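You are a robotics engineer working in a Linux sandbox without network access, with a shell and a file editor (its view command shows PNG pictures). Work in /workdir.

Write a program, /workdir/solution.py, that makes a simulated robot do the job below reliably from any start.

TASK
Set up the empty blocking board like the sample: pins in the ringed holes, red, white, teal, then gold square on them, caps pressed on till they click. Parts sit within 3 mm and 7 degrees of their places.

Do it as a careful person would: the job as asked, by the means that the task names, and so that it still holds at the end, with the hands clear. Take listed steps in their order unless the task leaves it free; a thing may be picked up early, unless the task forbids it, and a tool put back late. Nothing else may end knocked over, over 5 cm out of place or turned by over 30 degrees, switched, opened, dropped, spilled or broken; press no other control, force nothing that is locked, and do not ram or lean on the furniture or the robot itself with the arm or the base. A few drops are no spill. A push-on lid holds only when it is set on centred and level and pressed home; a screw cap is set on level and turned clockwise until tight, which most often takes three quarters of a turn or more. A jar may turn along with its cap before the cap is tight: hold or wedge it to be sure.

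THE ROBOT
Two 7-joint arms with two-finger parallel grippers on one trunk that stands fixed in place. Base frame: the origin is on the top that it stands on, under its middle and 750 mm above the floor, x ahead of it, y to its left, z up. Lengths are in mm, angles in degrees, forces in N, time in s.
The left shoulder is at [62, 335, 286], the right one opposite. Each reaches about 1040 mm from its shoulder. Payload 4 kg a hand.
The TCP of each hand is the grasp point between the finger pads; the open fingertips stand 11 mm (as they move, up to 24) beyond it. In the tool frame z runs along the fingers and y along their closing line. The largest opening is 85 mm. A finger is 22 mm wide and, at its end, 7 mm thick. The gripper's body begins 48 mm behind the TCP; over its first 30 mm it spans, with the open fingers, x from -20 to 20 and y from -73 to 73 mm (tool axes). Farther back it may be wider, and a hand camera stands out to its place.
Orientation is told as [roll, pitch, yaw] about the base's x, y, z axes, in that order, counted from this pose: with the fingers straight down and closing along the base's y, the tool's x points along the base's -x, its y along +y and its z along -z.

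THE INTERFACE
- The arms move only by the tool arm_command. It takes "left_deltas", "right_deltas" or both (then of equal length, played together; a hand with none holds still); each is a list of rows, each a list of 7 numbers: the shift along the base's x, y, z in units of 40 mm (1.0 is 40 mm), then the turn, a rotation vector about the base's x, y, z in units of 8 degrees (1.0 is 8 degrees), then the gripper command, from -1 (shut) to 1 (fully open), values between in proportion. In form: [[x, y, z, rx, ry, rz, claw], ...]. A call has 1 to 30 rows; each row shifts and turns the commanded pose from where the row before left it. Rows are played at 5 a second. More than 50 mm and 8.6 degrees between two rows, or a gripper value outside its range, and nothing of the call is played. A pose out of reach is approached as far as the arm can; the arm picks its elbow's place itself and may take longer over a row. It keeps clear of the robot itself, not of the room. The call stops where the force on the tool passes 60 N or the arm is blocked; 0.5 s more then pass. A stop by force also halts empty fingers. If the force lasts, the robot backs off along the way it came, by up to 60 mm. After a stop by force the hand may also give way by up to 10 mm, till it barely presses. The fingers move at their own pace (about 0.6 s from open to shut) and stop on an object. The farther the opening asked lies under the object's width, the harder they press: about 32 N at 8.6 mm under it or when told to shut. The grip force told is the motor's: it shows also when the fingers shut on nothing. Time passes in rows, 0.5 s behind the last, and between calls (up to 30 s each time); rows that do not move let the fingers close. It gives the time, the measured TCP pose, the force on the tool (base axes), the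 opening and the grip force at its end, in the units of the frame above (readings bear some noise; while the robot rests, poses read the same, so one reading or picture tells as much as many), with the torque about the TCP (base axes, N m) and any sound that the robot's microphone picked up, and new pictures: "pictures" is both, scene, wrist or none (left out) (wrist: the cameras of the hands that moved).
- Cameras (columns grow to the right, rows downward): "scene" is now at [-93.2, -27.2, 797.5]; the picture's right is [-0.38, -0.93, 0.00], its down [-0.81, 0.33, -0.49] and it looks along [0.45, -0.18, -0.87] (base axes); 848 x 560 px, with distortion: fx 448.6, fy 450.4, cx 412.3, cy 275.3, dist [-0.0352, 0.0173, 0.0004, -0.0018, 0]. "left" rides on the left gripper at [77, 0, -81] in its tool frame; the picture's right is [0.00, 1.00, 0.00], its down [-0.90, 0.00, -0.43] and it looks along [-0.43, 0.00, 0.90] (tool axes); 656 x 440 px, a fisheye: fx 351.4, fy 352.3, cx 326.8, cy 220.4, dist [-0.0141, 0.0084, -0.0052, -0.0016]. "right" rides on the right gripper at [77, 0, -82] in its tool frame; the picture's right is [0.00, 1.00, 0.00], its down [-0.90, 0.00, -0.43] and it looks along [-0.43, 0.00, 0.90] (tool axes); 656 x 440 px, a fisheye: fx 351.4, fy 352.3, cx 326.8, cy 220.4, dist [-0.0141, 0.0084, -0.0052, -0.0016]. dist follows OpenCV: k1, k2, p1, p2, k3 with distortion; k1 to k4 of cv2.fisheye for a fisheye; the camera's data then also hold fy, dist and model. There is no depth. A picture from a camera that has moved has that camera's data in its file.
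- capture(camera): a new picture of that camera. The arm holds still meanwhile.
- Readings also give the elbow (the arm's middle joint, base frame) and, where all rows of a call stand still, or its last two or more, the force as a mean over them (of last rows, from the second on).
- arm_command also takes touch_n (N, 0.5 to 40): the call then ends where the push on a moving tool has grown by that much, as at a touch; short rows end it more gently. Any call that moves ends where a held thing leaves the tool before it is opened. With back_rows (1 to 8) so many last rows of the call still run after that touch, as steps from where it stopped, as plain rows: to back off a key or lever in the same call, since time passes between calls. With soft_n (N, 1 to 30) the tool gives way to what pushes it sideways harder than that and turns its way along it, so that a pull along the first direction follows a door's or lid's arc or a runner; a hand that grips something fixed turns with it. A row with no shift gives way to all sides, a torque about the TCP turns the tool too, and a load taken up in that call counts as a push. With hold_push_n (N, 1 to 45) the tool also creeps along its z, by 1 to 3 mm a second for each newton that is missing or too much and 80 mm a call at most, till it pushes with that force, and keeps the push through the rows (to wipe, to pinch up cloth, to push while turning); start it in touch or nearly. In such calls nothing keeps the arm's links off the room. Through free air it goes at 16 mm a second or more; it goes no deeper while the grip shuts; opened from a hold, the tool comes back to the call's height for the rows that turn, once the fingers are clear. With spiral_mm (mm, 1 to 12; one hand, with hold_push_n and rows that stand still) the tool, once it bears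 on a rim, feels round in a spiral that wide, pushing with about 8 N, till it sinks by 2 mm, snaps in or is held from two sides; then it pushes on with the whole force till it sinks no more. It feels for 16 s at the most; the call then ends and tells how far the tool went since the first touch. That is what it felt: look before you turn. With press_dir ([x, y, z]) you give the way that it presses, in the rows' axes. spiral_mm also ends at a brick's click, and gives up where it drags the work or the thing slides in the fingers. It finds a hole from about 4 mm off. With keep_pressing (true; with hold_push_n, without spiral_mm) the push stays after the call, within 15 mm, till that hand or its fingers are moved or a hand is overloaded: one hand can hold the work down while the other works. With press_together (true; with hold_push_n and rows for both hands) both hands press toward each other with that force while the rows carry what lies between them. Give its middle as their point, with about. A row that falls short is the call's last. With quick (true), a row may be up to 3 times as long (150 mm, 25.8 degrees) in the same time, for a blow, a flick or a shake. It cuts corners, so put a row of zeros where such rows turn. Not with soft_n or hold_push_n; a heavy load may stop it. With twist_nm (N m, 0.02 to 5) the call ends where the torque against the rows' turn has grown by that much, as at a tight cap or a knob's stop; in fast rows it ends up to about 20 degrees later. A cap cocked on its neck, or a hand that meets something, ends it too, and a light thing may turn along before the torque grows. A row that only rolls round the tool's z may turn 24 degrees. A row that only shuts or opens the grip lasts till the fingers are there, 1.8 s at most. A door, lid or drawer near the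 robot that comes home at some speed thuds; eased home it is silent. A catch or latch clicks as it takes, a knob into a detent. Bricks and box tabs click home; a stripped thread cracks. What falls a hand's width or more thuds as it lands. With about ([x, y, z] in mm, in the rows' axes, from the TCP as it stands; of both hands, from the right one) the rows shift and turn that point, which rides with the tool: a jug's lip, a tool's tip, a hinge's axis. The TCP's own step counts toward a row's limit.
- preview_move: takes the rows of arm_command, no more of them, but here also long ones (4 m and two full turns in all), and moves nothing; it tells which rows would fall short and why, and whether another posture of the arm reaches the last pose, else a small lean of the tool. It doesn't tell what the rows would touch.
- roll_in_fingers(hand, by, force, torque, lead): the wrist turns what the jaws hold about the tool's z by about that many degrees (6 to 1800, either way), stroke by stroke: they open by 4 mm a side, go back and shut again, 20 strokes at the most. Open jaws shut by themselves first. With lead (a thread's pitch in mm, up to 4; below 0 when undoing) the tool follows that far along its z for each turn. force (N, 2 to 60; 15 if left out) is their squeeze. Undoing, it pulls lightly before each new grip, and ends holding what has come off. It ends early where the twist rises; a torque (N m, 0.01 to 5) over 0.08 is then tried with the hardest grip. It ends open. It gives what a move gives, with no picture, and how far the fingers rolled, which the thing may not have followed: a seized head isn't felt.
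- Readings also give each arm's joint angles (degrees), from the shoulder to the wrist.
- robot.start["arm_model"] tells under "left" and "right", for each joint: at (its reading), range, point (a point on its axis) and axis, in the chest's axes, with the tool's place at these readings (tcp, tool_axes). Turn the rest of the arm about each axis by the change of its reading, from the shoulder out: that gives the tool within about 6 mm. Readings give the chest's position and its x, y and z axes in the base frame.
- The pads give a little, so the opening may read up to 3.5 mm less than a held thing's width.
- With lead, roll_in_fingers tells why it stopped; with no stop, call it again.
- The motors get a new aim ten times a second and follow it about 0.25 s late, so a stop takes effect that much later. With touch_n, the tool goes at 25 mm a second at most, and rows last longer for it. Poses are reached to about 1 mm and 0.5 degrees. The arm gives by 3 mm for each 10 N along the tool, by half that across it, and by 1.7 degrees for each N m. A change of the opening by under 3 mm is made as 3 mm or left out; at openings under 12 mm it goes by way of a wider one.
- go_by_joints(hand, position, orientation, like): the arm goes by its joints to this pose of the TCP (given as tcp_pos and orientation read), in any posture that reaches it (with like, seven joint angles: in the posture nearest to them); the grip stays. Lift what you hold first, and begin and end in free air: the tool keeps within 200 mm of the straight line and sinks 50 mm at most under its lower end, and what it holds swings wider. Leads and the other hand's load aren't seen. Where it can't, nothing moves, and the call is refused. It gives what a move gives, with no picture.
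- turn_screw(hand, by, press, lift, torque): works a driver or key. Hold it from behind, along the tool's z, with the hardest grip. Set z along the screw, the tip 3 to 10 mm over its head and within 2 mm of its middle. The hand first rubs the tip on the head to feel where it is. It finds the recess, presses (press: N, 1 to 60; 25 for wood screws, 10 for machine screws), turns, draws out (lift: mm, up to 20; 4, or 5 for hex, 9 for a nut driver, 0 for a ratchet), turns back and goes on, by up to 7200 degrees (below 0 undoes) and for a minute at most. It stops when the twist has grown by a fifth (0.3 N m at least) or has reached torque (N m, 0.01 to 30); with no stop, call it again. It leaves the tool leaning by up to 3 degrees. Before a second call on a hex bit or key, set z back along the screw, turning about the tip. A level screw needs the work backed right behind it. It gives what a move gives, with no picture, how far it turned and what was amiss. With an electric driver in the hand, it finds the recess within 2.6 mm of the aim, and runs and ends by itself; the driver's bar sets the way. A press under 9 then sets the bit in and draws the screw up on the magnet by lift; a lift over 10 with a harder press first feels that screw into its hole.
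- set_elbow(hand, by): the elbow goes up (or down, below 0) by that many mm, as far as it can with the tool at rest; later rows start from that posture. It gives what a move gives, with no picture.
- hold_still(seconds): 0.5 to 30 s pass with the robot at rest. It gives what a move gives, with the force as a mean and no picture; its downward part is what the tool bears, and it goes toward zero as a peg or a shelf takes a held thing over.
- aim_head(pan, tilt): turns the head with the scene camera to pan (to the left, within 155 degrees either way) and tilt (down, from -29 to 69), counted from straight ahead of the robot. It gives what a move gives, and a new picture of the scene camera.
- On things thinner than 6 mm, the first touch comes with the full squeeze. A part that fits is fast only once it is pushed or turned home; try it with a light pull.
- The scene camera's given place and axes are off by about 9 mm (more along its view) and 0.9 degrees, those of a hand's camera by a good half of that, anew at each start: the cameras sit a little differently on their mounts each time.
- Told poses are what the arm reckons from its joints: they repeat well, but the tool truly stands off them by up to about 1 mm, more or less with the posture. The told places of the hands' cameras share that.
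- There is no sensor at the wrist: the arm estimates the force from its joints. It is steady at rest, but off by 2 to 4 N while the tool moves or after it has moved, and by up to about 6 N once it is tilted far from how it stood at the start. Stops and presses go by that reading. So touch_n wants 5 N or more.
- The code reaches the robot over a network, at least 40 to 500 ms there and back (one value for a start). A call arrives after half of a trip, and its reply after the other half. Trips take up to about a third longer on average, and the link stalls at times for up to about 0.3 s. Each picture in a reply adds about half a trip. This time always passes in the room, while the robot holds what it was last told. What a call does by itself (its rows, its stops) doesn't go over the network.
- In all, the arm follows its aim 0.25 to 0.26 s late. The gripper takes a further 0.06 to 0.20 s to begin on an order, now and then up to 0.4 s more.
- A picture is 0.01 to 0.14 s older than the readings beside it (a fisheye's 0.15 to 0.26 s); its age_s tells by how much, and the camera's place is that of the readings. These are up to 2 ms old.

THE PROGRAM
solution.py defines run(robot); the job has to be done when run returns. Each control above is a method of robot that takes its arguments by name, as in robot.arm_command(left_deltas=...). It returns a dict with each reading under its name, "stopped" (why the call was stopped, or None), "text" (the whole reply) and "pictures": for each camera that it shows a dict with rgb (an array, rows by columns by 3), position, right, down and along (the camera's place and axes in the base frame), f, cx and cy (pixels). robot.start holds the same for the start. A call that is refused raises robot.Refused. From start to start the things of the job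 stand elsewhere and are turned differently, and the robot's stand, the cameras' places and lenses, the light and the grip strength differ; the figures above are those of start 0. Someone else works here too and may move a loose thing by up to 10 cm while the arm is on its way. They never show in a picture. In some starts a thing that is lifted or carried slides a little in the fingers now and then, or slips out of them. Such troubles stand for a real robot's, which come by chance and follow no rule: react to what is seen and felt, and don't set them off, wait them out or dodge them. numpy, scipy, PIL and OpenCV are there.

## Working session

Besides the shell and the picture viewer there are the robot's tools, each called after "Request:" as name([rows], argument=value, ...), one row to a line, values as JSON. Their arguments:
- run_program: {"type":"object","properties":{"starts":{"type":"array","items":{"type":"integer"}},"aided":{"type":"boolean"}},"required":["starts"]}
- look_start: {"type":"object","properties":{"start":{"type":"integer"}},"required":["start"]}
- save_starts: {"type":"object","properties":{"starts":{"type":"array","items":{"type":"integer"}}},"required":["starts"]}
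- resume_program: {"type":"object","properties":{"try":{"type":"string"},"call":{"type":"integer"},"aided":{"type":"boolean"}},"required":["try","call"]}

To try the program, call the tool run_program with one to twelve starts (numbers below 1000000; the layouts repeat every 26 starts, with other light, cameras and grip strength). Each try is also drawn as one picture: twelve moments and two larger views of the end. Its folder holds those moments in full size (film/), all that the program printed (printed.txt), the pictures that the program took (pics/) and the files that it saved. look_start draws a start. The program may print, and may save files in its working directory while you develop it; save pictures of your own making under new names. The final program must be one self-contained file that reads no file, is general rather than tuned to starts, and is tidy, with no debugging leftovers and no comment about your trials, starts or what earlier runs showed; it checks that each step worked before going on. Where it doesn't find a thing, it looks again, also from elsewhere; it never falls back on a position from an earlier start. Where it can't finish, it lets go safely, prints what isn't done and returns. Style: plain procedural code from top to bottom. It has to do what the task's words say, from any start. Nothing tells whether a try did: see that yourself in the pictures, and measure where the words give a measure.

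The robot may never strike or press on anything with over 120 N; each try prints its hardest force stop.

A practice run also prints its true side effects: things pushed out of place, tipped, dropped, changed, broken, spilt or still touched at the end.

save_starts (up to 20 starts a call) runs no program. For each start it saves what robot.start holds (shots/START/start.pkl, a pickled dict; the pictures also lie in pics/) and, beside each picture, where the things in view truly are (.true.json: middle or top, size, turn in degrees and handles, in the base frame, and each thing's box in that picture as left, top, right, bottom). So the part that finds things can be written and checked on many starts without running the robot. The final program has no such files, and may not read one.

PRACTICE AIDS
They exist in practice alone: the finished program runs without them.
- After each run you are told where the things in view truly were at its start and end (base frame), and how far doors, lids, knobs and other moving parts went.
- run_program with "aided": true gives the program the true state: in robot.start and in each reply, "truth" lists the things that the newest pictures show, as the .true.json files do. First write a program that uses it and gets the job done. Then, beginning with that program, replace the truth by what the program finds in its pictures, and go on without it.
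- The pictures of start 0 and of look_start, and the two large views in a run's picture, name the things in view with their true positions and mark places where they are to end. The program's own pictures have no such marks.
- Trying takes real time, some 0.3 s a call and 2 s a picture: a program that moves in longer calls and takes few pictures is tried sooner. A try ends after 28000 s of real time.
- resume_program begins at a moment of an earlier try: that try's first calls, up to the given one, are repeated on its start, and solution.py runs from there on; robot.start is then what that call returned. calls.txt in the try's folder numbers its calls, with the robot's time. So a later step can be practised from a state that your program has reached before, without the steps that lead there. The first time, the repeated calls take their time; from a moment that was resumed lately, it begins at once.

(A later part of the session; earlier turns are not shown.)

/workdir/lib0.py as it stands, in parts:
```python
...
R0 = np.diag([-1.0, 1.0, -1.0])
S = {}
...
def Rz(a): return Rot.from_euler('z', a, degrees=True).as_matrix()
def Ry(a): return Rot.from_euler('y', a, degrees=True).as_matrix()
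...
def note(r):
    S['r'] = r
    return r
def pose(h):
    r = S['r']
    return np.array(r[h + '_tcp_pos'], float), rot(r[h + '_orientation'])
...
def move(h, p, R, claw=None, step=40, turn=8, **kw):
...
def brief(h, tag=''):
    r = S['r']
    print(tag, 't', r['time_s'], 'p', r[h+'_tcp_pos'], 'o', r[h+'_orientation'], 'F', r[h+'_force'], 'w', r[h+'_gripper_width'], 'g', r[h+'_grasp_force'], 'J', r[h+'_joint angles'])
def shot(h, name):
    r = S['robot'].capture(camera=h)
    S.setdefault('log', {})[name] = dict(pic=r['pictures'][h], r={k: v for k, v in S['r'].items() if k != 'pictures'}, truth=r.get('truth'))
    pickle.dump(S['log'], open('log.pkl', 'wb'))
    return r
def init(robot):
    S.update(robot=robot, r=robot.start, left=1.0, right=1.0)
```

Request:
run_program(starts=[0], aided=true)

```text
start 0: the program ran to its end; ended at 31 s after 27 calls; force stops 0; side effects: none; picture: runs/003_start0/film.png
truly, at the start (base frame, mm): blocking board middle [412.0, -201.0, 11.0], turned -132.0 degrees; blocking pin middle [465.0, -52.0, 36.0], turned 13.0 degrees; blocking pin middle [509.0, -42.0, 36.0], turned 13.0 degrees; blocking pin middle [553.0, -31.0, 36.0], turned 13.0 degrees; blocking pin middle [596.0, -21.0, 36.0], turned 13.0 degrees; granny square middle [245.0, -388.0, 19.0], turned 50.0 degrees; granny square middle [372.0, -377.0, 19.0], turned 50.0 degrees; granny square middle [314.0, -446.0, 19.0], turned 50.0 degrees; granny square middle [303.0, -319.0, 19.0], turned 50.0 degrees; pin cap middle [510.0, -177.0, 7.0], turned -140.0 degrees; pin cap middle [272.0, -143.0, 7.0], turned -117.0 degrees; pin cap middle [255.0, -189.0, 7.0], turned 52.0 degrees; pin cap middle [501.0, -289.0, 7.0], turned 95.0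 degrees; pin rack middle [531.0, -36.0, 10.0], turned 13.0 degrees; drying stand middle [308.0, -383.0, 8.0], turned 50.0 degrees; rubber stamp middle [382.0, 28.0, 39.0], turned 45.0 degrees
truly, at the end (base frame, mm): blocking board middle [412.0, -201.0, 11.0], turned -132.0 degrees; blocking pin middle [465.0, -52.0, 36.0], turned 13.0 degrees; blocking pin middle [509.0, -42.0, 36.0], turned 13.0 degrees; blocking pin middle [553.0, -31.0, 36.0], turned 13.0 degrees; blocking pin middle [596.0, -21.0, 36.0], turned 13.0 degrees; granny square middle [245.0, -388.0, 19.0], turned 50.0 degrees; granny square middle [372.0, -377.0, 19.0], turned 50.0 degrees; granny square middle [314.0, -446.0, 19.0], turned 50.0 degrees; granny square middle [303.0, -319.0, 19.0], turned 50.0 degrees; pin cap middle [510.0, -177.0, 7.0], turned -140.0 degrees; pin cap middle [272.0, -143.0, 7.0], turned -117.0 degrees; pin cap middle [255.0, -189.0, 7.0], turned 52.0 degrees; pin cap middle [501.0, -289.0, 7.0], turned 95.0 degrees; pin rack middle [531.0, -36.0, 10.0], turned 13.0 degrees; rubber stamp middle [382.0, 28.0, 39.0], turned 45.0 degrees; kitchen scale tare button middle [559.0, 197.0, 19.0], slid to -0.0 (shut 0.0, open 2.0)
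truly, parts that move: kitchen scale tare button slides from 0 (shut) to 2 (open) mm: -0 at the start, -0 to -0 on the way, -0 at the end; zero key slides from 0 (shut) to 2 (open) mm: -0 at the start, -0 to -0 on the way, -0 at the end; count key slides from 0 (shut) to 2 (open) mm: -0 at the start, -0 to -0 on the way, -0 at the end
', [308.0, -383.0, 8.0]), ('rubber stamp', [382.0, 28.0, 39.0])]
 t 2.2 p [449.8, 251.0, 339.7] o [-0.1, 0.0, 0.0] F [1.9, 0.4, -0.3] w 85.3 g 0.0 J [-0.5, 12.7, -14.9, 86.5, 3.2, 81.3, 165.4]
 t 4.0 p [430.1, -200.8, 199.5] o [-0.2, 0.1, 0.0] F [-1.3, -0.6, 0.7] w 85.3 g 0.2 J [69.8, 35.6, 78.2, 107.4, -37.2, 69.2, -159.0]
time_s: 4.0
left_tcp_pos: [449.4, 250.3, 339.9]
left_orientation: [0.0, 0.1, 0.0]
left_force: [1.4, 1.4, -0.3]
left_wrist_torque: [-0.36, 0.15, 0.08]
left_gripper_width: 85.3
left_grasp_force: 0.0
left_joint angles: [-0.3, 12.7, -14.9, 86.4, 3.3, 81.4, 165.2]
left_elbow: [150.8, 336.1, 696.9]
right_tcp_pos: [430.1, -200.8, 199.5]
right_orientation: [-0.2, 0.1, 0.0]
right_force: [-1.3, -0.6, 0.7]
right_wrist_torque: [0.05, -0.35, 0.15]
right_gripper_width: 85.3
right_grasp_force: 0.2
right_joint angles: [69.8, 35.6, 78.2, 107.4, -37.2, 69.2, -159.0]
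right_elbow: [155.9, -98.8, 624.9]
right joints allow a turn about the tool's z of: [50.0, -360.0]
chest position: [0.1, 0.0, 285.9]
chest axes: [[1.0, 0.0, 0.0], [0.0, 1.0, 0.0], [0.0, 0.0, 1.0]]
head pan, tilt: [-22.1, 60.6]
taken dict_keys(['stopped', 'text', 'taken', 'truth', 'pictures'])
 t 5.6 p [440.1, -201.9, 110.7] o [0.0, 0.1, 0.0] F [-0.9, 0.5, 1.7] w 85.3 g 0.1 J [61.9, 43.4, 68.0, 112.9, -48.1, 58.8, -150.8]
 t 6.9 p [420.0, -201.1, 54.5] o [-0.1, 0.0, 0.0] F [-2.0, 1.5, 0.8] w 85.3 g 0.0 J [59.9, 47.1, 61.6, 119.3, -56.6, 50.4, -144.3]
 t 10.0 p [329.5, -382.9, 119.9] o [0.3, -0.2, 0.1] F [-1.0, 0.4, 0.4] w 85.3 g 0.0 J [43.5, 27.6, 74.4, 134.6, -39.8, 44.8, -120.3]
 t 11.6 p [380.3, -377.2, 49.8] o [-0.2, 0.4, 0.1] F [-1.6, 1.0, 0.4] w 85.3 g 0.1 J [31.6, 40.9, 57.4, 129.9, -56.7, 40.9, -112.6]
 t 15.7 p [290.2, -166.7, 100.2] o [0.1, 0.1, -0.1] F [-0.7, 0.5, 0.0] w 85.3 g 0.2 J [88.0, 35.1, 75.5, 134.7, -49.3, 47.4, -157.3]
 t 17.9 p [280.2, -165.3, 50.6] o [-0.2, 0.1, 0.0] F [-0.3, 0.5, -0.2] w 85.3 g 0.0 J [81.8, 41.2, 65.3, 138.7, -63.7, 41.6, -146.5]
 t 20.4 p [200.3, -165.8, 150.0] o [0.0, -0.2, -0.1] F [-0.5, 1.9, -0.8] w 85.3 g 0.1 J [119.8, 41.9, 111.6, 140.5, -43.2, 65.1, -160.4]
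 t 24.1 p [539.6, -36.5, 149.5] o [-0.1, 0.2, 0.0] F [-1.4, 1.2, 1.0] w 85.3 g 0.0 J [63.7, 58.6, 73.2, 76.0, -55.2, 83.7, -174.5]
 t 27.6 p [539.7, -36.3, 111.0] o [0.4, -0.2, 100.1] F [-1.7, 1.4, 0.9] w 85.3 g 0.0 J [57.8, 53.4, 53.6, 78.1, -43.6, 70.4, -80.7]
 t 31.1 p [539.7, -36.4, 149.3] o [0.1, -0.2, -0.1] F [-1.5, 0.8, 0.5] w 0.0 g 26.0 J [63.9, 58.6, 73.5, 76.4, -55.5, 83.3, -174.3]
```

```bash
cd /workdir; ls -R runs/003_start0 | head -60; cat runs/003_start0/calls.txt | head -5 | cut -c1-300; cat > mont.py <<'E'
import sys,cv2,numpy as np
# mont.py out cols scale files...
out,cols,sc=sys.argv[1],int(sys.argv[2]),float(sys.argv[3])
ims=[]
for f in sys.argv[4:]:
    crop=None
    if '@' in f:
        f,c=f.split('@'); crop=[int(v) for v in c.split(',')]
    im=cv2.imread(f)
    if crop: im=im[crop[1]:crop[3],crop[0]:crop[2]]
    im=cv2.resize(im,None,fx=sc,fy=sc,interpolation=cv2.INTER_CUBIC if sc>1 else cv2.INTER_AREA)
    cv2.putText(im,f.split('/')[-1][:-4],(4,14),0,0.5,(0,255,255),1)
    ims.append(im)
H=max(i.shape[0] for i in ims);W=max(i.shape[1] for i in ims)
ims=[cv2.copyMakeBorder(i,0,H-i.shape[0],0,W-i.shape[1],0) for i in ims]
while len(ims)%cols: ims.append(np.zeros_like(ims[0]))
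cv2.imwrite(out,np.vstack([np.hstack(ims[i:i+cols]) for i in range(0,len(ims),cols)]))
E
```

```text
runs/003_start0:
calls.txt
film
film.png
log.pkl
pics
printed.txt
solution.py

runs/003_start0/film:
00_0s.png
01_6s.png
02_6s.png
03_12s.png
04_12s.png
05_18s.png
06_18s.png
07_24s.png
08_24s.png
09_31s.png
10_31s.png
11_31s.png

runs/003_start0/pics:
000_left.json
000_left.png
000_right.json
000_right.png
000_scene.json
000_scene.png
003_right.json
003_right.png
006_right.json
006_right.png
008_right.json
008_right.png
011_right.json
011_right.png
014_right.json
014_right.png
017_right.json
017_right.png
020_right.json
020_right.png
023_right.json
023_right.png
027_right.json
027_right.png
029_right.json
029_right.png
032_right.json
032_right.png
1 2.2 s arm_command
2 4.0 s arm_command
3 4.2 s capture
4 5.6 s arm_command
5 5.7 s capture
```

```bash
cd /workdir/runs/003_start0/pics; python3 /workdir/mont.py /tmp/a.png 2 1.3 008_right.png 014_right.png 020_right.png 023_right.png;  python3 /workdir/mont.py /tmp/b.png 2 1.3 003_right.png 027_right.png 029_right.png 032_right.png
```

```text
(no output)
```

View /tmp/a.png

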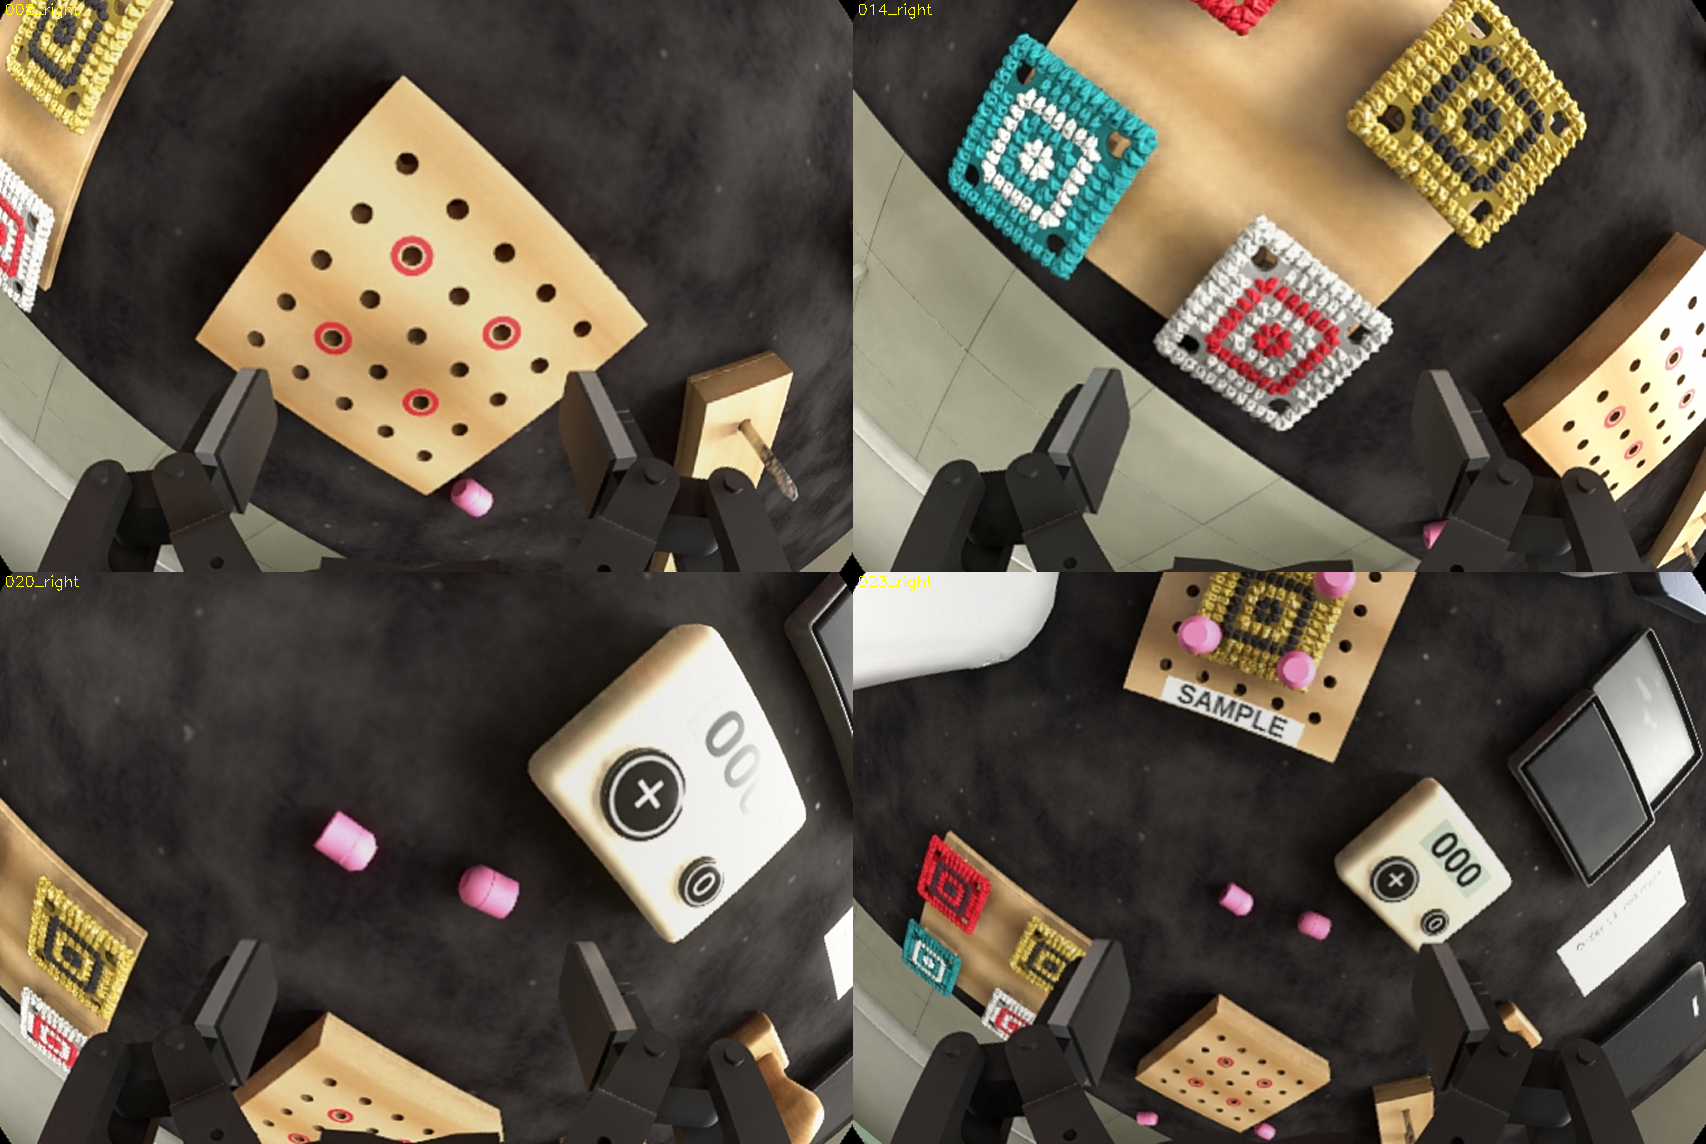

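View /tmp/b.png

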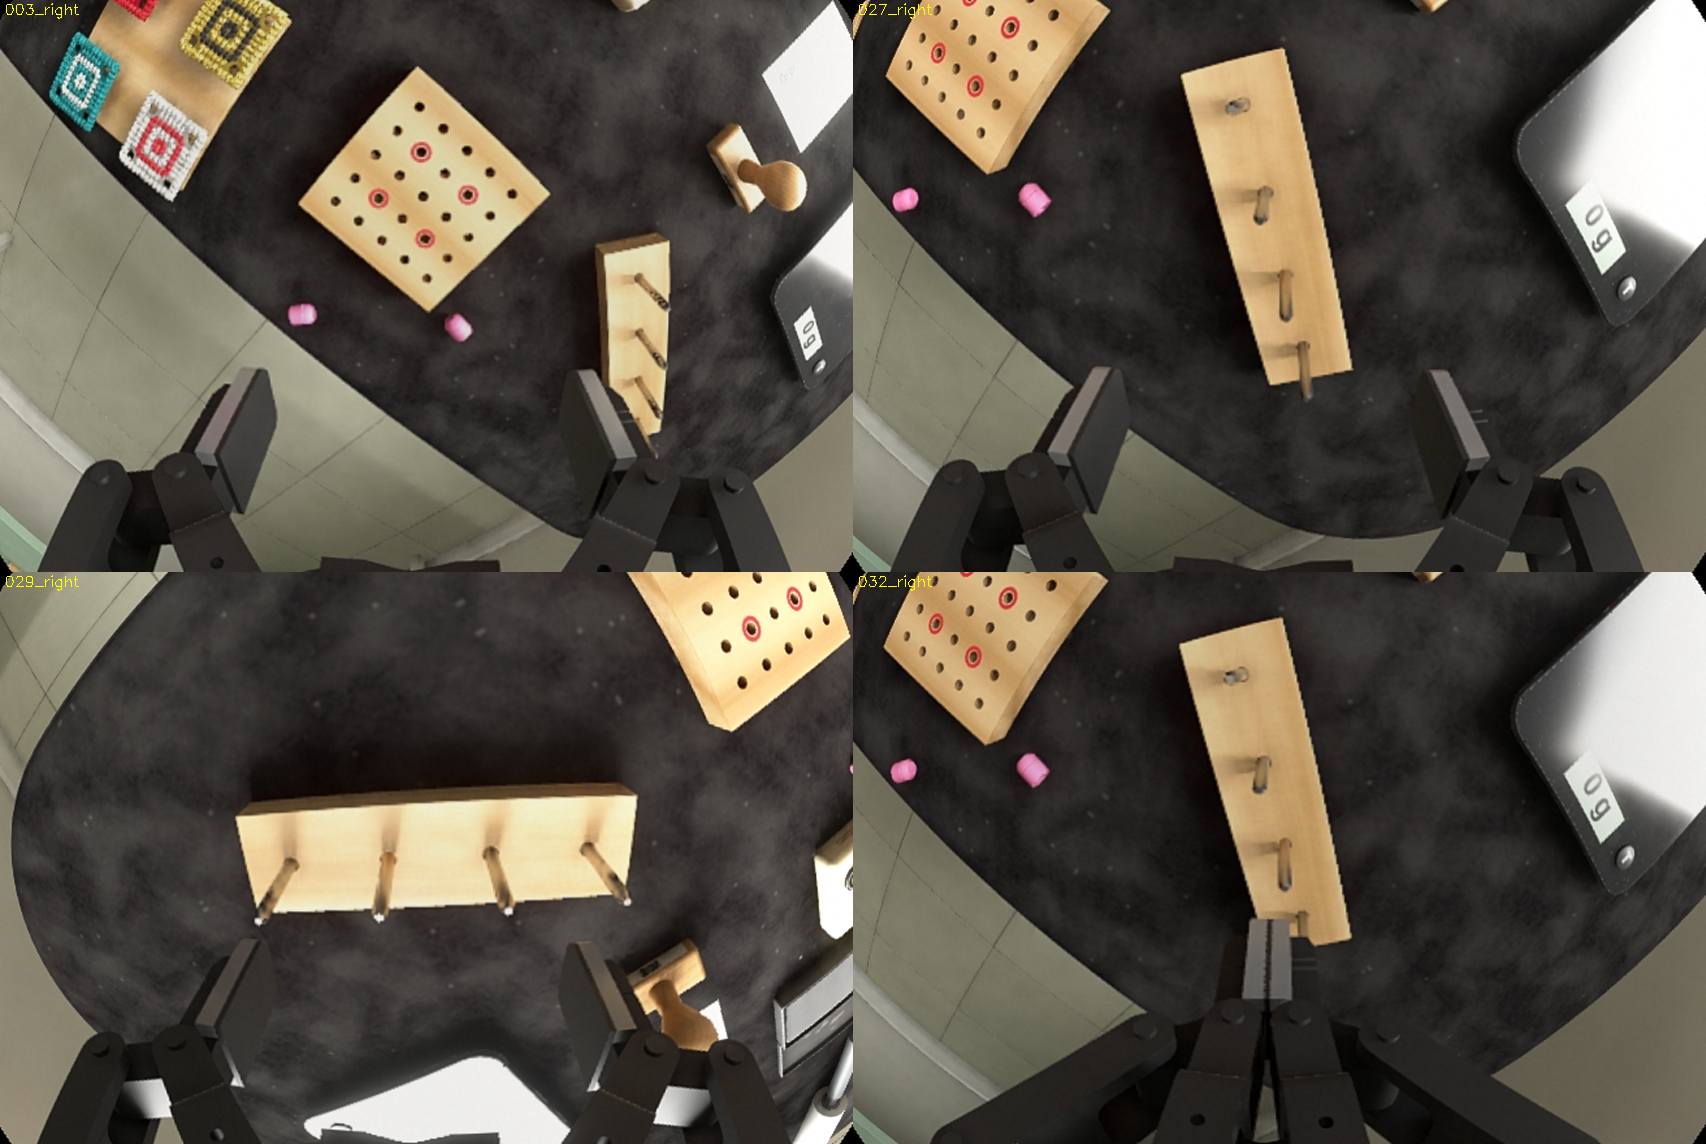

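```bash
cd /workdir; cat > cam0.py <<'E'
import numpy as np, cv2, pickle
def project(cam, P):
    P = np.asarray(P, float)
    q = (P - cam['position']) @ np.array([cam['right'], cam['down'], cam['along']]).T
    k = cam['dist']
    if cam['model'] == 'fisheye':
        r = np.hypot(q[..., 0], q[..., 1]) + 1e-9
        t = np.arctan2(r, q[..., 2]); t2 = t * t
        s = t * (1 + t2 * (k[0] + t2 * (k[1] + t2 * (k[2] + t2 * k[3])))) / r
        x, y = q[..., 0] * s, q[..., 1] * s
    else:
        a, b = q[..., 0] / q[..., 2], q[..., 1] / q[..., 2]
        r2 = a * a + b * b
        s = 1 + r2 * (k[0] + r2 * (k[1] + r2 * k[4]))
        x = a * s + 2 * k[2] * a * b + k[3] * (r2 + 2 * a * a)
        y = b * s + k[2] * (r2 + 2 * b * b) + 2 * k[3] * a * b
    return np.stack([cam['f'] * x + cam['cx'], cam['fy'] * y + cam['cy']], -1)
def ortho(cam, c, z, half, res, yaw=0):
    g = np.arange(-half, half + 1e-6, res)
    u, v = np.meshgrid(g, g)
    a = np.radians(yaw)
    P = np.stack([c[0] + u*np.cos(a) + v*np.sin(a), c[1] + u*np.sin(a) - v*np.cos(a), np.full_like(u, z)], -1)
    uv = project(cam, P).astype(np.float32)
    return cv2.remap(cam['rgb'], uv[..., 0], uv[..., 1], cv2.INTER_CUBIC)
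def save(f, im): cv2.imwrite(f, im[..., ::-1])
E
python3 -c "
from cam0 import *
L=pickle.load(open('runs/003_start0/log.pkl','rb'))
a=ortho(L['b55']['pic'],(412,-201),22,60,0.2,-132)
b=ortho(L['d50']['pic'],(372,-377),22,36,0.12,50)
c=ortho(L['d50']['pic'],(303,-319),22,36,0.12,50)
d=ortho(L['c50']['pic'],(255,-189),7,18,0.06,52)
e=ortho(L['c50']['pic'],(272,-143),7,18,0.06,-117)
f=ortho(L['d50']['pic'],(314,-446),22,36,0.12,50)
ims=[i[:600,:600].copy() for i in (a,b,c,d,e,f)]
for i in ims:
  for k in range(0,600,50): i[k,:8]=255;i[:8,k]=255
save('/tmp/a.png',np.vstack([np.hstack(ims[:3]),np.hstack(ims[3:])]))
print(L['c50']['truth'][:3])
"
```

```text
[{'name': 'blocking board', 'centre': [412.0, -201.0, 11.0], 'size': [110.0, 110.0, 22.0], 'yaw': -132.0, 'tilt': 0, 'foot_top_z': [0.0, 22.0]}, {'name': 'blocking pin', 'centre': [465.0, -52.0, 36.0], 'size': [6.0, 6.0, 64.0], 'yaw': 13.0, 'tilt': 0, 'foot_top_z': [4.0, 68.0]}, {'name': 'blocking pin', 'centre': [509.0, -42.0, 36.0], 'size': [6.0, 6.0, 64.0], 'yaw': 13.0, 'tilt': 0, 'foot_top_z': [4.0, 68.0]}]
```

View /tmp/a.png

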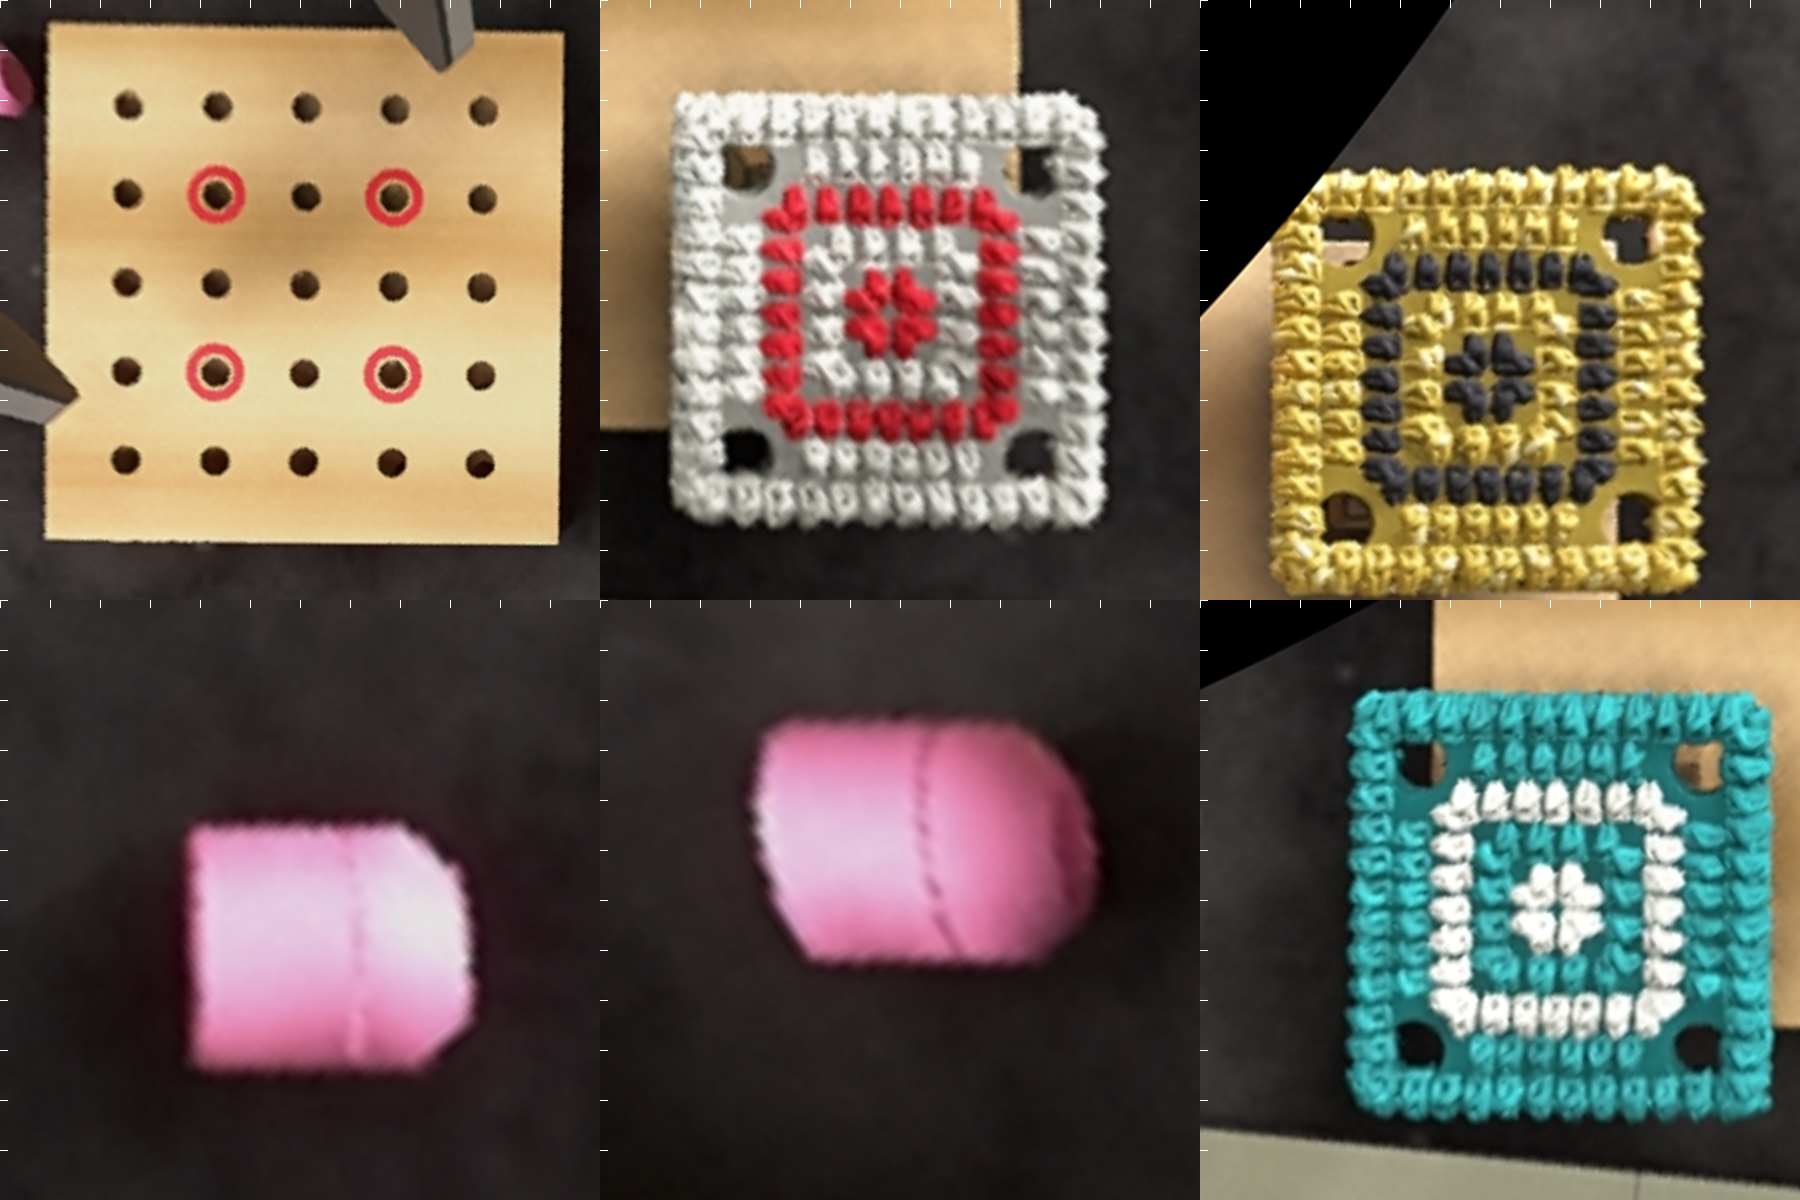

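```bash
cd /workdir; cat lib0.py > solution.py; cat >> solution.py <<'E'
def still(t=0.6):
    return note(S['robot'].hold_still(seconds=t))
def run(robot):
    init(robot)
    h='right'
    move('left', [400, 330, 340], R0)
    B=np.array([412,-201,22.])
    def view(name, at, yaw, pitch, dist, off=0):
        R=Rz(yaw)@Ry(pitch)@R0
        # place 'at' on the camera's axis
        cam_t=np.array([77,0,-82.]); al=np.array([-0.43,0,0.9])
        p=np.array(at)-R@(cam_t+al*dist)
        move(h,p,R); brief(h,name); still(); brief(h,'   '); shot(h,name)
    for i,(y,pt,d) in enumerate([(0,0,160),(45,0,160),(90,0,160),(135,0,160),(180,0,160),(225,0,160),(270,0,160),(180,0,220),(135,25,160),(90,25,160),(90,45,160),(90,-25,170),(90,-45,260),(135,-25,170),(90,0,135)]):
        view('v%d'%i,B,y,pt,d)
    p,R=pose(h)
    for d in [(0,0,0),(0.3,0,0),(0.3,0,0),(-0.3,0,0),(0,0.5,0),(0,-0.5,0),(0,0,0.5),(1,0,0),(0,0,0),(0,0,0)]:
        note(robot.arm_command(right_deltas=[[*(np.array(d)/40),0,0,0,1]])); brief(h,str(d)); 
    still(2); brief(h)
    move(h,p+[0,0,80],R)
    view('cap_open',[255,-189,7],52,-25,150)
    move(h,pose(h)[0]+[0,0,100],pose(h)[1])
    view('rack',[531,-36,50],103,-20,160)
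    view('rack2',[531,-36,50],103,0,150)
    view('rack3',[531,-36,50],103,25,150)
    move(h,pose(h)[0]+[0,0,50],pose(h)[1])
    view('sample',[160,-185,50],160,-30,190)
E
```

```text
(no output)
```

Request:
run_program(starts=[0])

```text
start 0: the program ran to its end; ended at 87 s after 75 calls; force stops 0; side effects: none; picture: runs/004_start0/film.png
truly, at the start (base frame, mm): blocking board middle [412.0, -201.0, 11.0], turned -132.0 degrees; blocking pin middle [465.0, -52.0, 36.0], turned 13.0 degrees; blocking pin middle [509.0, -42.0, 36.0], turned 13.0 degrees; blocking pin middle [553.0, -31.0, 36.0], turned 13.0 degrees; blocking pin middle [596.0, -21.0, 36.0], turned 13.0 degrees; granny square middle [245.0, -388.0, 19.0], turned 50.0 degrees; granny square middle [372.0, -377.0, 19.0], turned 50.0 degrees; granny square middle [314.0, -446.0, 19.0], turned 50.0 degrees; granny square middle [303.0, -319.0, 19.0], turned 50.0 degrees; pin cap middle [510.0, -177.0, 7.0], turned -140.0 degrees; pin cap middle [272.0, -143.0, 7.0], turned -117.0 degrees; pin cap middle [255.0, -189.0, 7.0], turned 52.0 degrees; pin cap middle [501.0, -289.0, 7.0], turned 95.0 degrees; pin rack middle [531.0, -36.0, 10.0], turned 13.0 degrees; drying stand middle [308.0, -383.0, 8.0], turned 50.0 degrees; rubber stamp middle [382.0, 28.0, 39.0], turned 45.0 degrees
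truly, at the end (base frame, mm): blocking board middle [412.0, -201.0, 11.0], turned -132.0 degrees; blocking pin middle [465.0, -52.0, 36.0], turned 13.0 degrees; blocking pin middle [509.0, -42.0, 36.0], turned 13.0 degrees; blocking pin middle [553.0, -31.0, 36.0], turned 13.0 degrees; blocking pin middle [596.0, -21.0, 36.0], turned 13.0 degrees; granny square middle [245.0, -388.0, 19.0], turned 50.0 degrees; granny square middle [372.0, -377.0, 19.0], turned 50.0 degrees; granny square middle [314.0, -446.0, 19.0], turned 50.0 degrees; granny square middle [303.0, -319.0, 19.0], turned 50.0 degrees; pin cap middle [510.0, -177.0, 7.0], turned -140.0 degrees; pin cap middle [272.0, -143.0, 7.0], turned -117.0 degrees; pin cap middle [255.0, -189.0, 7.0], turned 52.0 degrees; pin cap middle [501.0, -289.0, 7.0], turned 95.0 degrees; count key middle [232.0, -100.0, 25.0], slid to -0.0 (shut 0.0, open 2.0); sample board middle [98.0, -168.0, 39.0], turned 69.0 degrees; row counter middle [233.0, -78.0, 12.0], turned 45.0 degrees
truly, parts that move: press ram slides from 0 (shut) to 24 (open) mm: -0 at the start, -0 to -0 on the way, -0 at the end; zero key slides from 0 (shut) to 2 (open) mm: -0 at the start, -0 to -0 on the way, -0 at the end; count key slides from 0 (shut) to 2 (open) mm: -0 at the start, -0 to -0 on the way, -0 at the end; press lever turns from 0 (shut) to 65 (open) degrees: -0 at the start, -0 to -0 on the way, -0 at the end; kitchen scale tare button slides from 0 (shut) to 2 (open) mm: -0 at the start, -0 to -0 on the way, -0 at the end
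) t 58.9 p [412.6, -182.4, 61.9] o [-0.2, -0.2, 90.2] F [-1.1, 0.1, 0.4] w 85.3 g 0.1 J [42.9, 33.9, 28.5, 118.7, -28.8, 33.8, -84.0]
(0, 0.5, 0) t 59.7 p [411.6, -181.9, 61.9] o [-0.3, -0.3, 90.2] F [-1.1, 0.6, 0.7] w 85.3 g 0.1 J [43.0, 33.8, 28.5, 118.8, -28.8, 33.8, -84.1]
(0, -0.5, 0) t 60.6 p [411.6, -181.9, 62.0] o [-0.3, -0.3, 90.2] F [-1.1, 0.5, 0.8] w 85.3 g 0.1 J [43.0, 33.8, 28.5, 118.8, -28.8, 33.8, -84.1]
(0, 0, 0.5) t 61.4 p [411.6, -182.0, 61.9] o [-0.2, -0.3, 90.2] F [-1.1, 0.5, 0.8] w 85.3 g 0.1 J [43.0, 33.8, 28.5, 118.8, -28.8, 33.8, -84.1]
(1, 0, 0) t 62.2 p [413.1, -182.3, 62.0] o [-0.2, -0.2, 90.1] F [-0.4, 0.4, 0.3] w 85.3 g 0.1 J [42.8, 33.9, 28.5, 118.6, -28.8, 33.9, -84.0]
(0, 0, 0) t 63.1 p [413.0, -182.2, 61.9] o [-0.2, -0.2, 90.2] F [-0.4, 0.4, 0.3] w 85.3 g 0.1 J [42.9, 33.9, 28.5, 118.6, -28.8, 33.9, -84.0]
(0, 0, 0) t 63.9 p [413.0, -182.2, 62.0] o [-0.3, -0.3, 90.2] F [-0.4, 0.4, 0.3] w 85.3 g 0.0 J [42.9, 33.9, 28.5, 118.6, -28.8, 33.9, -84.0]
 t 66.6 p [413.0, -182.2, 62.0] o [-0.3, -0.3, 90.2] F [-0.4, 0.4, 0.3] w 85.3 g 0.1 J [42.9, 33.9, 28.5, 118.6, -28.8, 33.9, -84.0]
cap_open t 69.4 p [310.9, -191.9, 91.4] o [-1.7, -15.5, 67.0] F [-0.6, 1.7, 1.4] w 85.3 g 0.0 J [14.4, 17.1, -3.1, 145.0, -56.5, 11.7, -75.5]
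    t 70.7 p [311.3, -191.9, 91.3] o [-1.6, -15.6, 67.0] F [-0.6, 1.6, 1.3] w 85.3 g 0.0 J [14.4, 17.1, -3.0, 144.9, -56.5, 11.9, -75.5]
rack t 74.6 p [534.6, -49.0, 110.6] o [0.0, -20.1, 103.1] F [-0.7, 1.8, 1.7] w 85.3 g 0.0 J [21.5, 42.3, 3.4, 86.3, -28.3, 52.9, -78.4]
    t 75.8 p [534.3, -49.2, 111.1] o [-0.1, -20.1, 103.0] F [-0.9, 2.1, 1.7] w 85.3 g 0.1 J [21.5, 42.1, 3.4, 86.5, -28.4, 52.7, -78.3]
rack2 t 77.4 p [528.3, -23.2, 103.1] o [0.0, 0.2, 103.0] F [-1.4, 1.1, 0.4] w 85.3 g 0.1 J [42.1, 45.3, 16.2, 78.7, -13.3, 58.0, -100.4]
    t 78.7 p [528.3, -23.2, 103.2] o [0.0, 0.2, 103.0] F [-1.3, 1.0, 0.5] w 85.3 g 0.0 J [42.1, 45.3, 16.2, 78.7, -13.3, 58.0, -100.4]
rack3 t 80.4 p [523.5, -4.0, 93.5] o [0.0, 24.9, 102.9] F [-1.5, 0.2, -1.3] w 85.3 g 0.0 J [57.8, 57.7, 26.9, 62.3, -0.5, 75.1, -117.1]
    t 81.6 p [523.3, -3.9, 93.2] o [0.1, 24.8, 103.0] F [-1.6, 0.3, -1.4] w 85.3 g 0.1 J [57.7, 57.7, 26.8, 62.3, -0.5, 75.1, -117.0]
sample t 85.7 p [205.5, -201.2, 125.9] o [-0.2, -29.9, 159.9] F [0.1, 1.9, 1.3] w 85.3 g 0.0 J [-0.1, 23.7, -18.2, 130.7, -14.1, 51.4, -27.1]
    t 86.9 p [205.6, -201.5, 125.3] o [-0.1, -29.9, 159.9] F [-0.2, 1.7, 1.1] w 85.3 g 0.0 J [0.0, 23.8, -18.1, 130.7, -14.0, 51.3, -27.2]
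```

```bash
cd /workdir; head -36 runs/004_start0/printed.txt; python3 -c "
from cam0 import *
L=pickle.load(open('runs/004_start0/log.pkl','rb'))
ims=[cv2.resize(L[k]['pic']['rgb'][110:340,130:530],None,fx=2,fy=2,interpolation=cv2.INTER_CUBIC) for k in ['cap_open','rack','rack2','sample']]
save('/tmp/a.png',np.vstack([np.hstack(ims[:2]),np.hstack(ims[2:])]))
"
```

```text
v0 t 5.5 p [420.3, -201.1, 83.6] o [-0.1, 0.1, 0.0] F [-1.1, 0.9, 0.7] w 85.3 g 0.1 J [61.9, 43.7, 64.5, 117.9, -51.2, 53.1, -148.5]
    t 6.7 p [420.6, -201.2, 84.1] o [0.0, 0.0, 0.0] F [-1.1, 1.0, 0.8] w 85.3 g 0.1 J [61.8, 43.6, 64.5, 117.9, -51.2, 53.1, -148.4]
v1 t 8.8 p [417.5, -194.7, 83.6] o [0.0, -0.2, 45.1] F [-2.6, 1.3, -0.4] w 85.3 g 0.0 J [57.0, 37.8, 53.1, 118.1, -43.3, 45.8, -112.2]
    t 10.0 p [417.7, -194.7, 83.7] o [-0.1, -0.2, 44.9] F [-2.3, 1.3, -0.2] w 85.3 g 0.1 J [57.1, 37.8, 53.2, 118.1, -43.3, 45.7, -112.4]
v2 t 12.1 p [412.1, -192.8, 83.7] o [0.0, 0.2, 90.1] F [0.2, -0.2, 1.1] w 85.3 g 0.0 J [51.2, 33.7, 42.1, 118.4, -34.4, 40.7, -76.7]
    t 13.4 p [412.0, -192.7, 83.7] o [0.0, 0.2, 90.2] F [-0.2, 0.2, 0.9] w 85.3 g 0.0 J [51.2, 33.7, 42.1, 118.4, -34.4, 40.7, -76.6]
v3 t 15.6 p [406.6, -195.6, 84.2] o [0.1, 0.3, 134.9] F [0.1, 0.3, 0.0] w 85.3 g 0.1 J [42.6, 30.1, 29.2, 119.3, -23.9, 36.3, -42.2]
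    t 16.9 p [406.6, -195.6, 84.2] o [0.2, 0.3, 134.9] F [0.1, 0.1, 0.1] w 85.3 g 0.0 J [42.7, 30.1, 29.3, 119.2, -23.9, 36.4, -42.3]
v4 t 19.0 p [402.9, -200.9, 84.2] o [-0.2, -0.1, -179.9] F [-1.4, 0.5, 0.3] w 85.3 g 0.0 J [31.7, 28.1, 15.4, 119.9, -13.5, 33.6, -6.6]
    t 20.4 p [403.3, -200.8, 84.2] o [-0.1, -0.1, -179.9] F [-1.5, 0.5, 0.7] w 85.3 g 0.1 J [31.8, 28.1, 15.5, 119.8, -13.4, 33.7, -6.7]
v5 t 22.4 p [406.3, -206.4, 84.0] o [0.1, -0.1, -135.0] F [-0.8, 1.2, 0.2] w 85.3 g 0.0 J [21.4, 27.9, 2.5, 119.2, -1.9, 33.0, 27.4]
    t 23.7 p [406.3, -206.6, 83.9] o [0.1, -0.2, -135.2] F [-0.7, 1.6, 0.1] w 85.3 g 0.0 J [21.4, 27.9, 2.6, 119.2, -2.0, 33.0, 27.3]
v6 t 25.8 p [411.5, -209.4, 84.0] o [0.0, 0.0, -90.0] F [-0.6, 1.2, -0.2] w 85.3 g 0.1 J [11.9, 28.8, -9.1, 118.2, 7.9, 33.5, 63.4]
    t 27.0 p [411.5, -209.5, 84.0] o [0.0, 0.0, -90.0] F [-0.9, 1.1, -0.2] w 85.3 g 0.0 J [11.9, 28.8, -9.1, 118.2, 7.9, 33.5, 63.5]
v7 t 30.3 p [429.6, -200.4, 138.3] o [-0.2, 0.2, 180.0] F [-0.6, 1.1, -1.3] w 85.3 g 0.1 J [30.0, 23.8, 14.6, 112.0, -8.4, 45.0, -10.7]
    t 31.5 p [429.4, -200.4, 137.9] o [-0.1, 0.2, -180.0] F [-0.4, 0.8, -1.3] w 85.3 g 0.1 J [30.0, 23.9, 14.6, 112.0, -8.4, 44.9, -10.6]
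v8 t 33.8 p [388.1, -178.3, 75.4] o [-0.2, 24.8, 134.8] F [-0.5, 2.0, -3.1] w 85.3 g 0.2 J [79.6, 38.3, 47.8, 127.4, -7.0, 22.0, -78.0]
    t 35.0 p [388.3, -178.3, 75.3] o [-0.1, 24.8, 135.0] F [-0.3, 2.0, -3.1] w 85.3 g 0.1 J [79.5, 38.3, 47.7, 127.4, -7.0, 22.0, -77.9]
v9 t 37.1 p [411.9, -167.0, 74.6] o [0.0, 25.1, 89.9] F [-1.1, 0.1, -1.0] w 85.3 g 0.0 J [73.0, 50.9, 54.3, 104.6, -20.8, 55.1, -103.1]
    t 38.4 p [411.7, -166.7, 74.6] o [0.1, 24.9, 90.1] F [-1.4, 0.3, -0.7] w 85.3 g 0.1 J [73.0, 50.8, 54.2, 104.6, -20.9, 55.0, -102.9]
v10 t 40.0 p [411.6, -150.7, 59.7] o [0.0, 45.4, 90.0] F [-0.3, 1.3, -4.4] w 85.3 g 0.0 J [78.6, 67.3, 56.1, 89.8, -14.4, 71.0, -115.0]
    t 41.2 p [411.8, -151.0, 59.7] o [0.0, 45.3, 90.0] F [-0.1, 0.9, -4.3] w 85.3 g 0.1 J [78.5, 67.3, 56.1, 89.8, -14.4, 71.0, -115.0]
v11 t 44.0 p [412.0, -228.4, 88.2] o [-0.1, -24.9, 90.3] F [-0.9, 1.2, 2.3] w 85.3 g 0.1 J [4.3, 30.3, 12.3, 123.4, -50.2, 42.0, -40.6]
    t 45.3 p [412.4, -228.5, 87.5] o [0.0, -25.0, 90.2] F [-1.2, 1.8, 2.2] w 85.3 g 0.0 J [4.3, 30.5, 12.4, 123.3, -50.2, 42.1, -40.6]
v12 t 46.8 p [411.5, -332.5, 105.7] o [-0.3, -45.0, 90.2] F [-0.4, 3.0, 3.9] w 85.3 g 0.1 J [-23.8, 40.7, 12.3, 113.2, -47.8, 67.7, -19.2]
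    t 48.0 p [411.6, -332.9, 105.2] o [-0.2, -45.2, 90.0] F [-0.5, 2.0, 3.6] w 85.3 g 0.2 J [-24.0, 41.0, 12.3, 113.1, -47.8, 67.9, -19.2]
v13 t 50.3 p [430.8, -219.4, 87.2] o [0.3, -24.7, 135.0] F [-0.3, 0.9, 1.2] w 85.3 g 0.0 J [8.1, 39.1, 8.7, 102.0, -26.2, 60.3, -28.0]
    t 51.6 p [430.7, -219.3, 87.5] o [0.2, -24.7, 134.9] F [-0.4, 0.8, 1.0] w 85.3 g 0.1 J [8.0, 39.1, 8.6, 102.1, -26.3, 60.3, -28.0]
v14 t 54.0 p [411.5, -182.0, 61.8] o [-0.3, -0.2, 90.1] F [-1.1, 0.5, 0.8] w 85.3 g 0.0 J [43.1, 33.8, 28.5, 118.9, -28.9, 33.7, -84.2]
    t 55.2 p [411.6, -182.2, 61.9] o [-0.3, -0.3, 90.2] F [-1.1, 0.5, 0.8] w 85.3 g 0.1 J [43.0, 33.8, 28.5, 118.8, -28.8, 33.8, -84.1]
(0, 0, 0) t 56.4 p [411.6, -182.2, 61.9] o [-0.2, -0.3, 90.2] F [-1.1, 0.5, 0.7] w 85.3 g 0.1 J [43.0, 33.8, 28.5, 118.8, -28.8, 33.8, -84.1]
(0.3, 0, 0) t 57.2 p [411.6, -182.2, 61.9] o [-0.3, -0.3, 90.2] F [-1.1, 0.5, 0.8] w 85.3 g 0.0 J [43.0, 33.8, 28.5, 118.8, -28.8, 33.8, -84.1]
(0.3, 0, 0) t 58.0 p [412.7, -182.4, 61.9] o [-0.2, -0.3, 90.1] F [-1.1, 0.1, 0.4] w 85.3 g 0.0 J [42.9, 33.9, 28.5, 118.7, -28.8, 33.9, -84.0]
(-0.3, 0, 0) t 58.9 p [412.6, -182.4, 61.9] o [-0.2, -0.2, 90.2] F [-1.1, 0.1, 0.4] w 85.3 g 0.1 J [42.9, 33.9, 28.5, 118.7, -28.8, 33.8, -84.0]
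(0, 0.5, 0) t 59.7 p [411.6, -181.9, 61.9] o [-0.3, -0.3, 90.2] F [-1.1, 0.6, 0.7] w 85.3 g 0.1 J [43.0, 33.8, 28.5, 118.8, -28.8, 33.8, -84.1]
(0, -0.5, 0) t 60.6 p [411.6, -181.9, 62.0] o [-0.3, -0.3, 90.2] F [-1.1, 0.5, 0.8] w 85.3 g 0.1 J [43.0, 33.8, 28.5, 118.8, -28.8, 33.8, -84.1]
```

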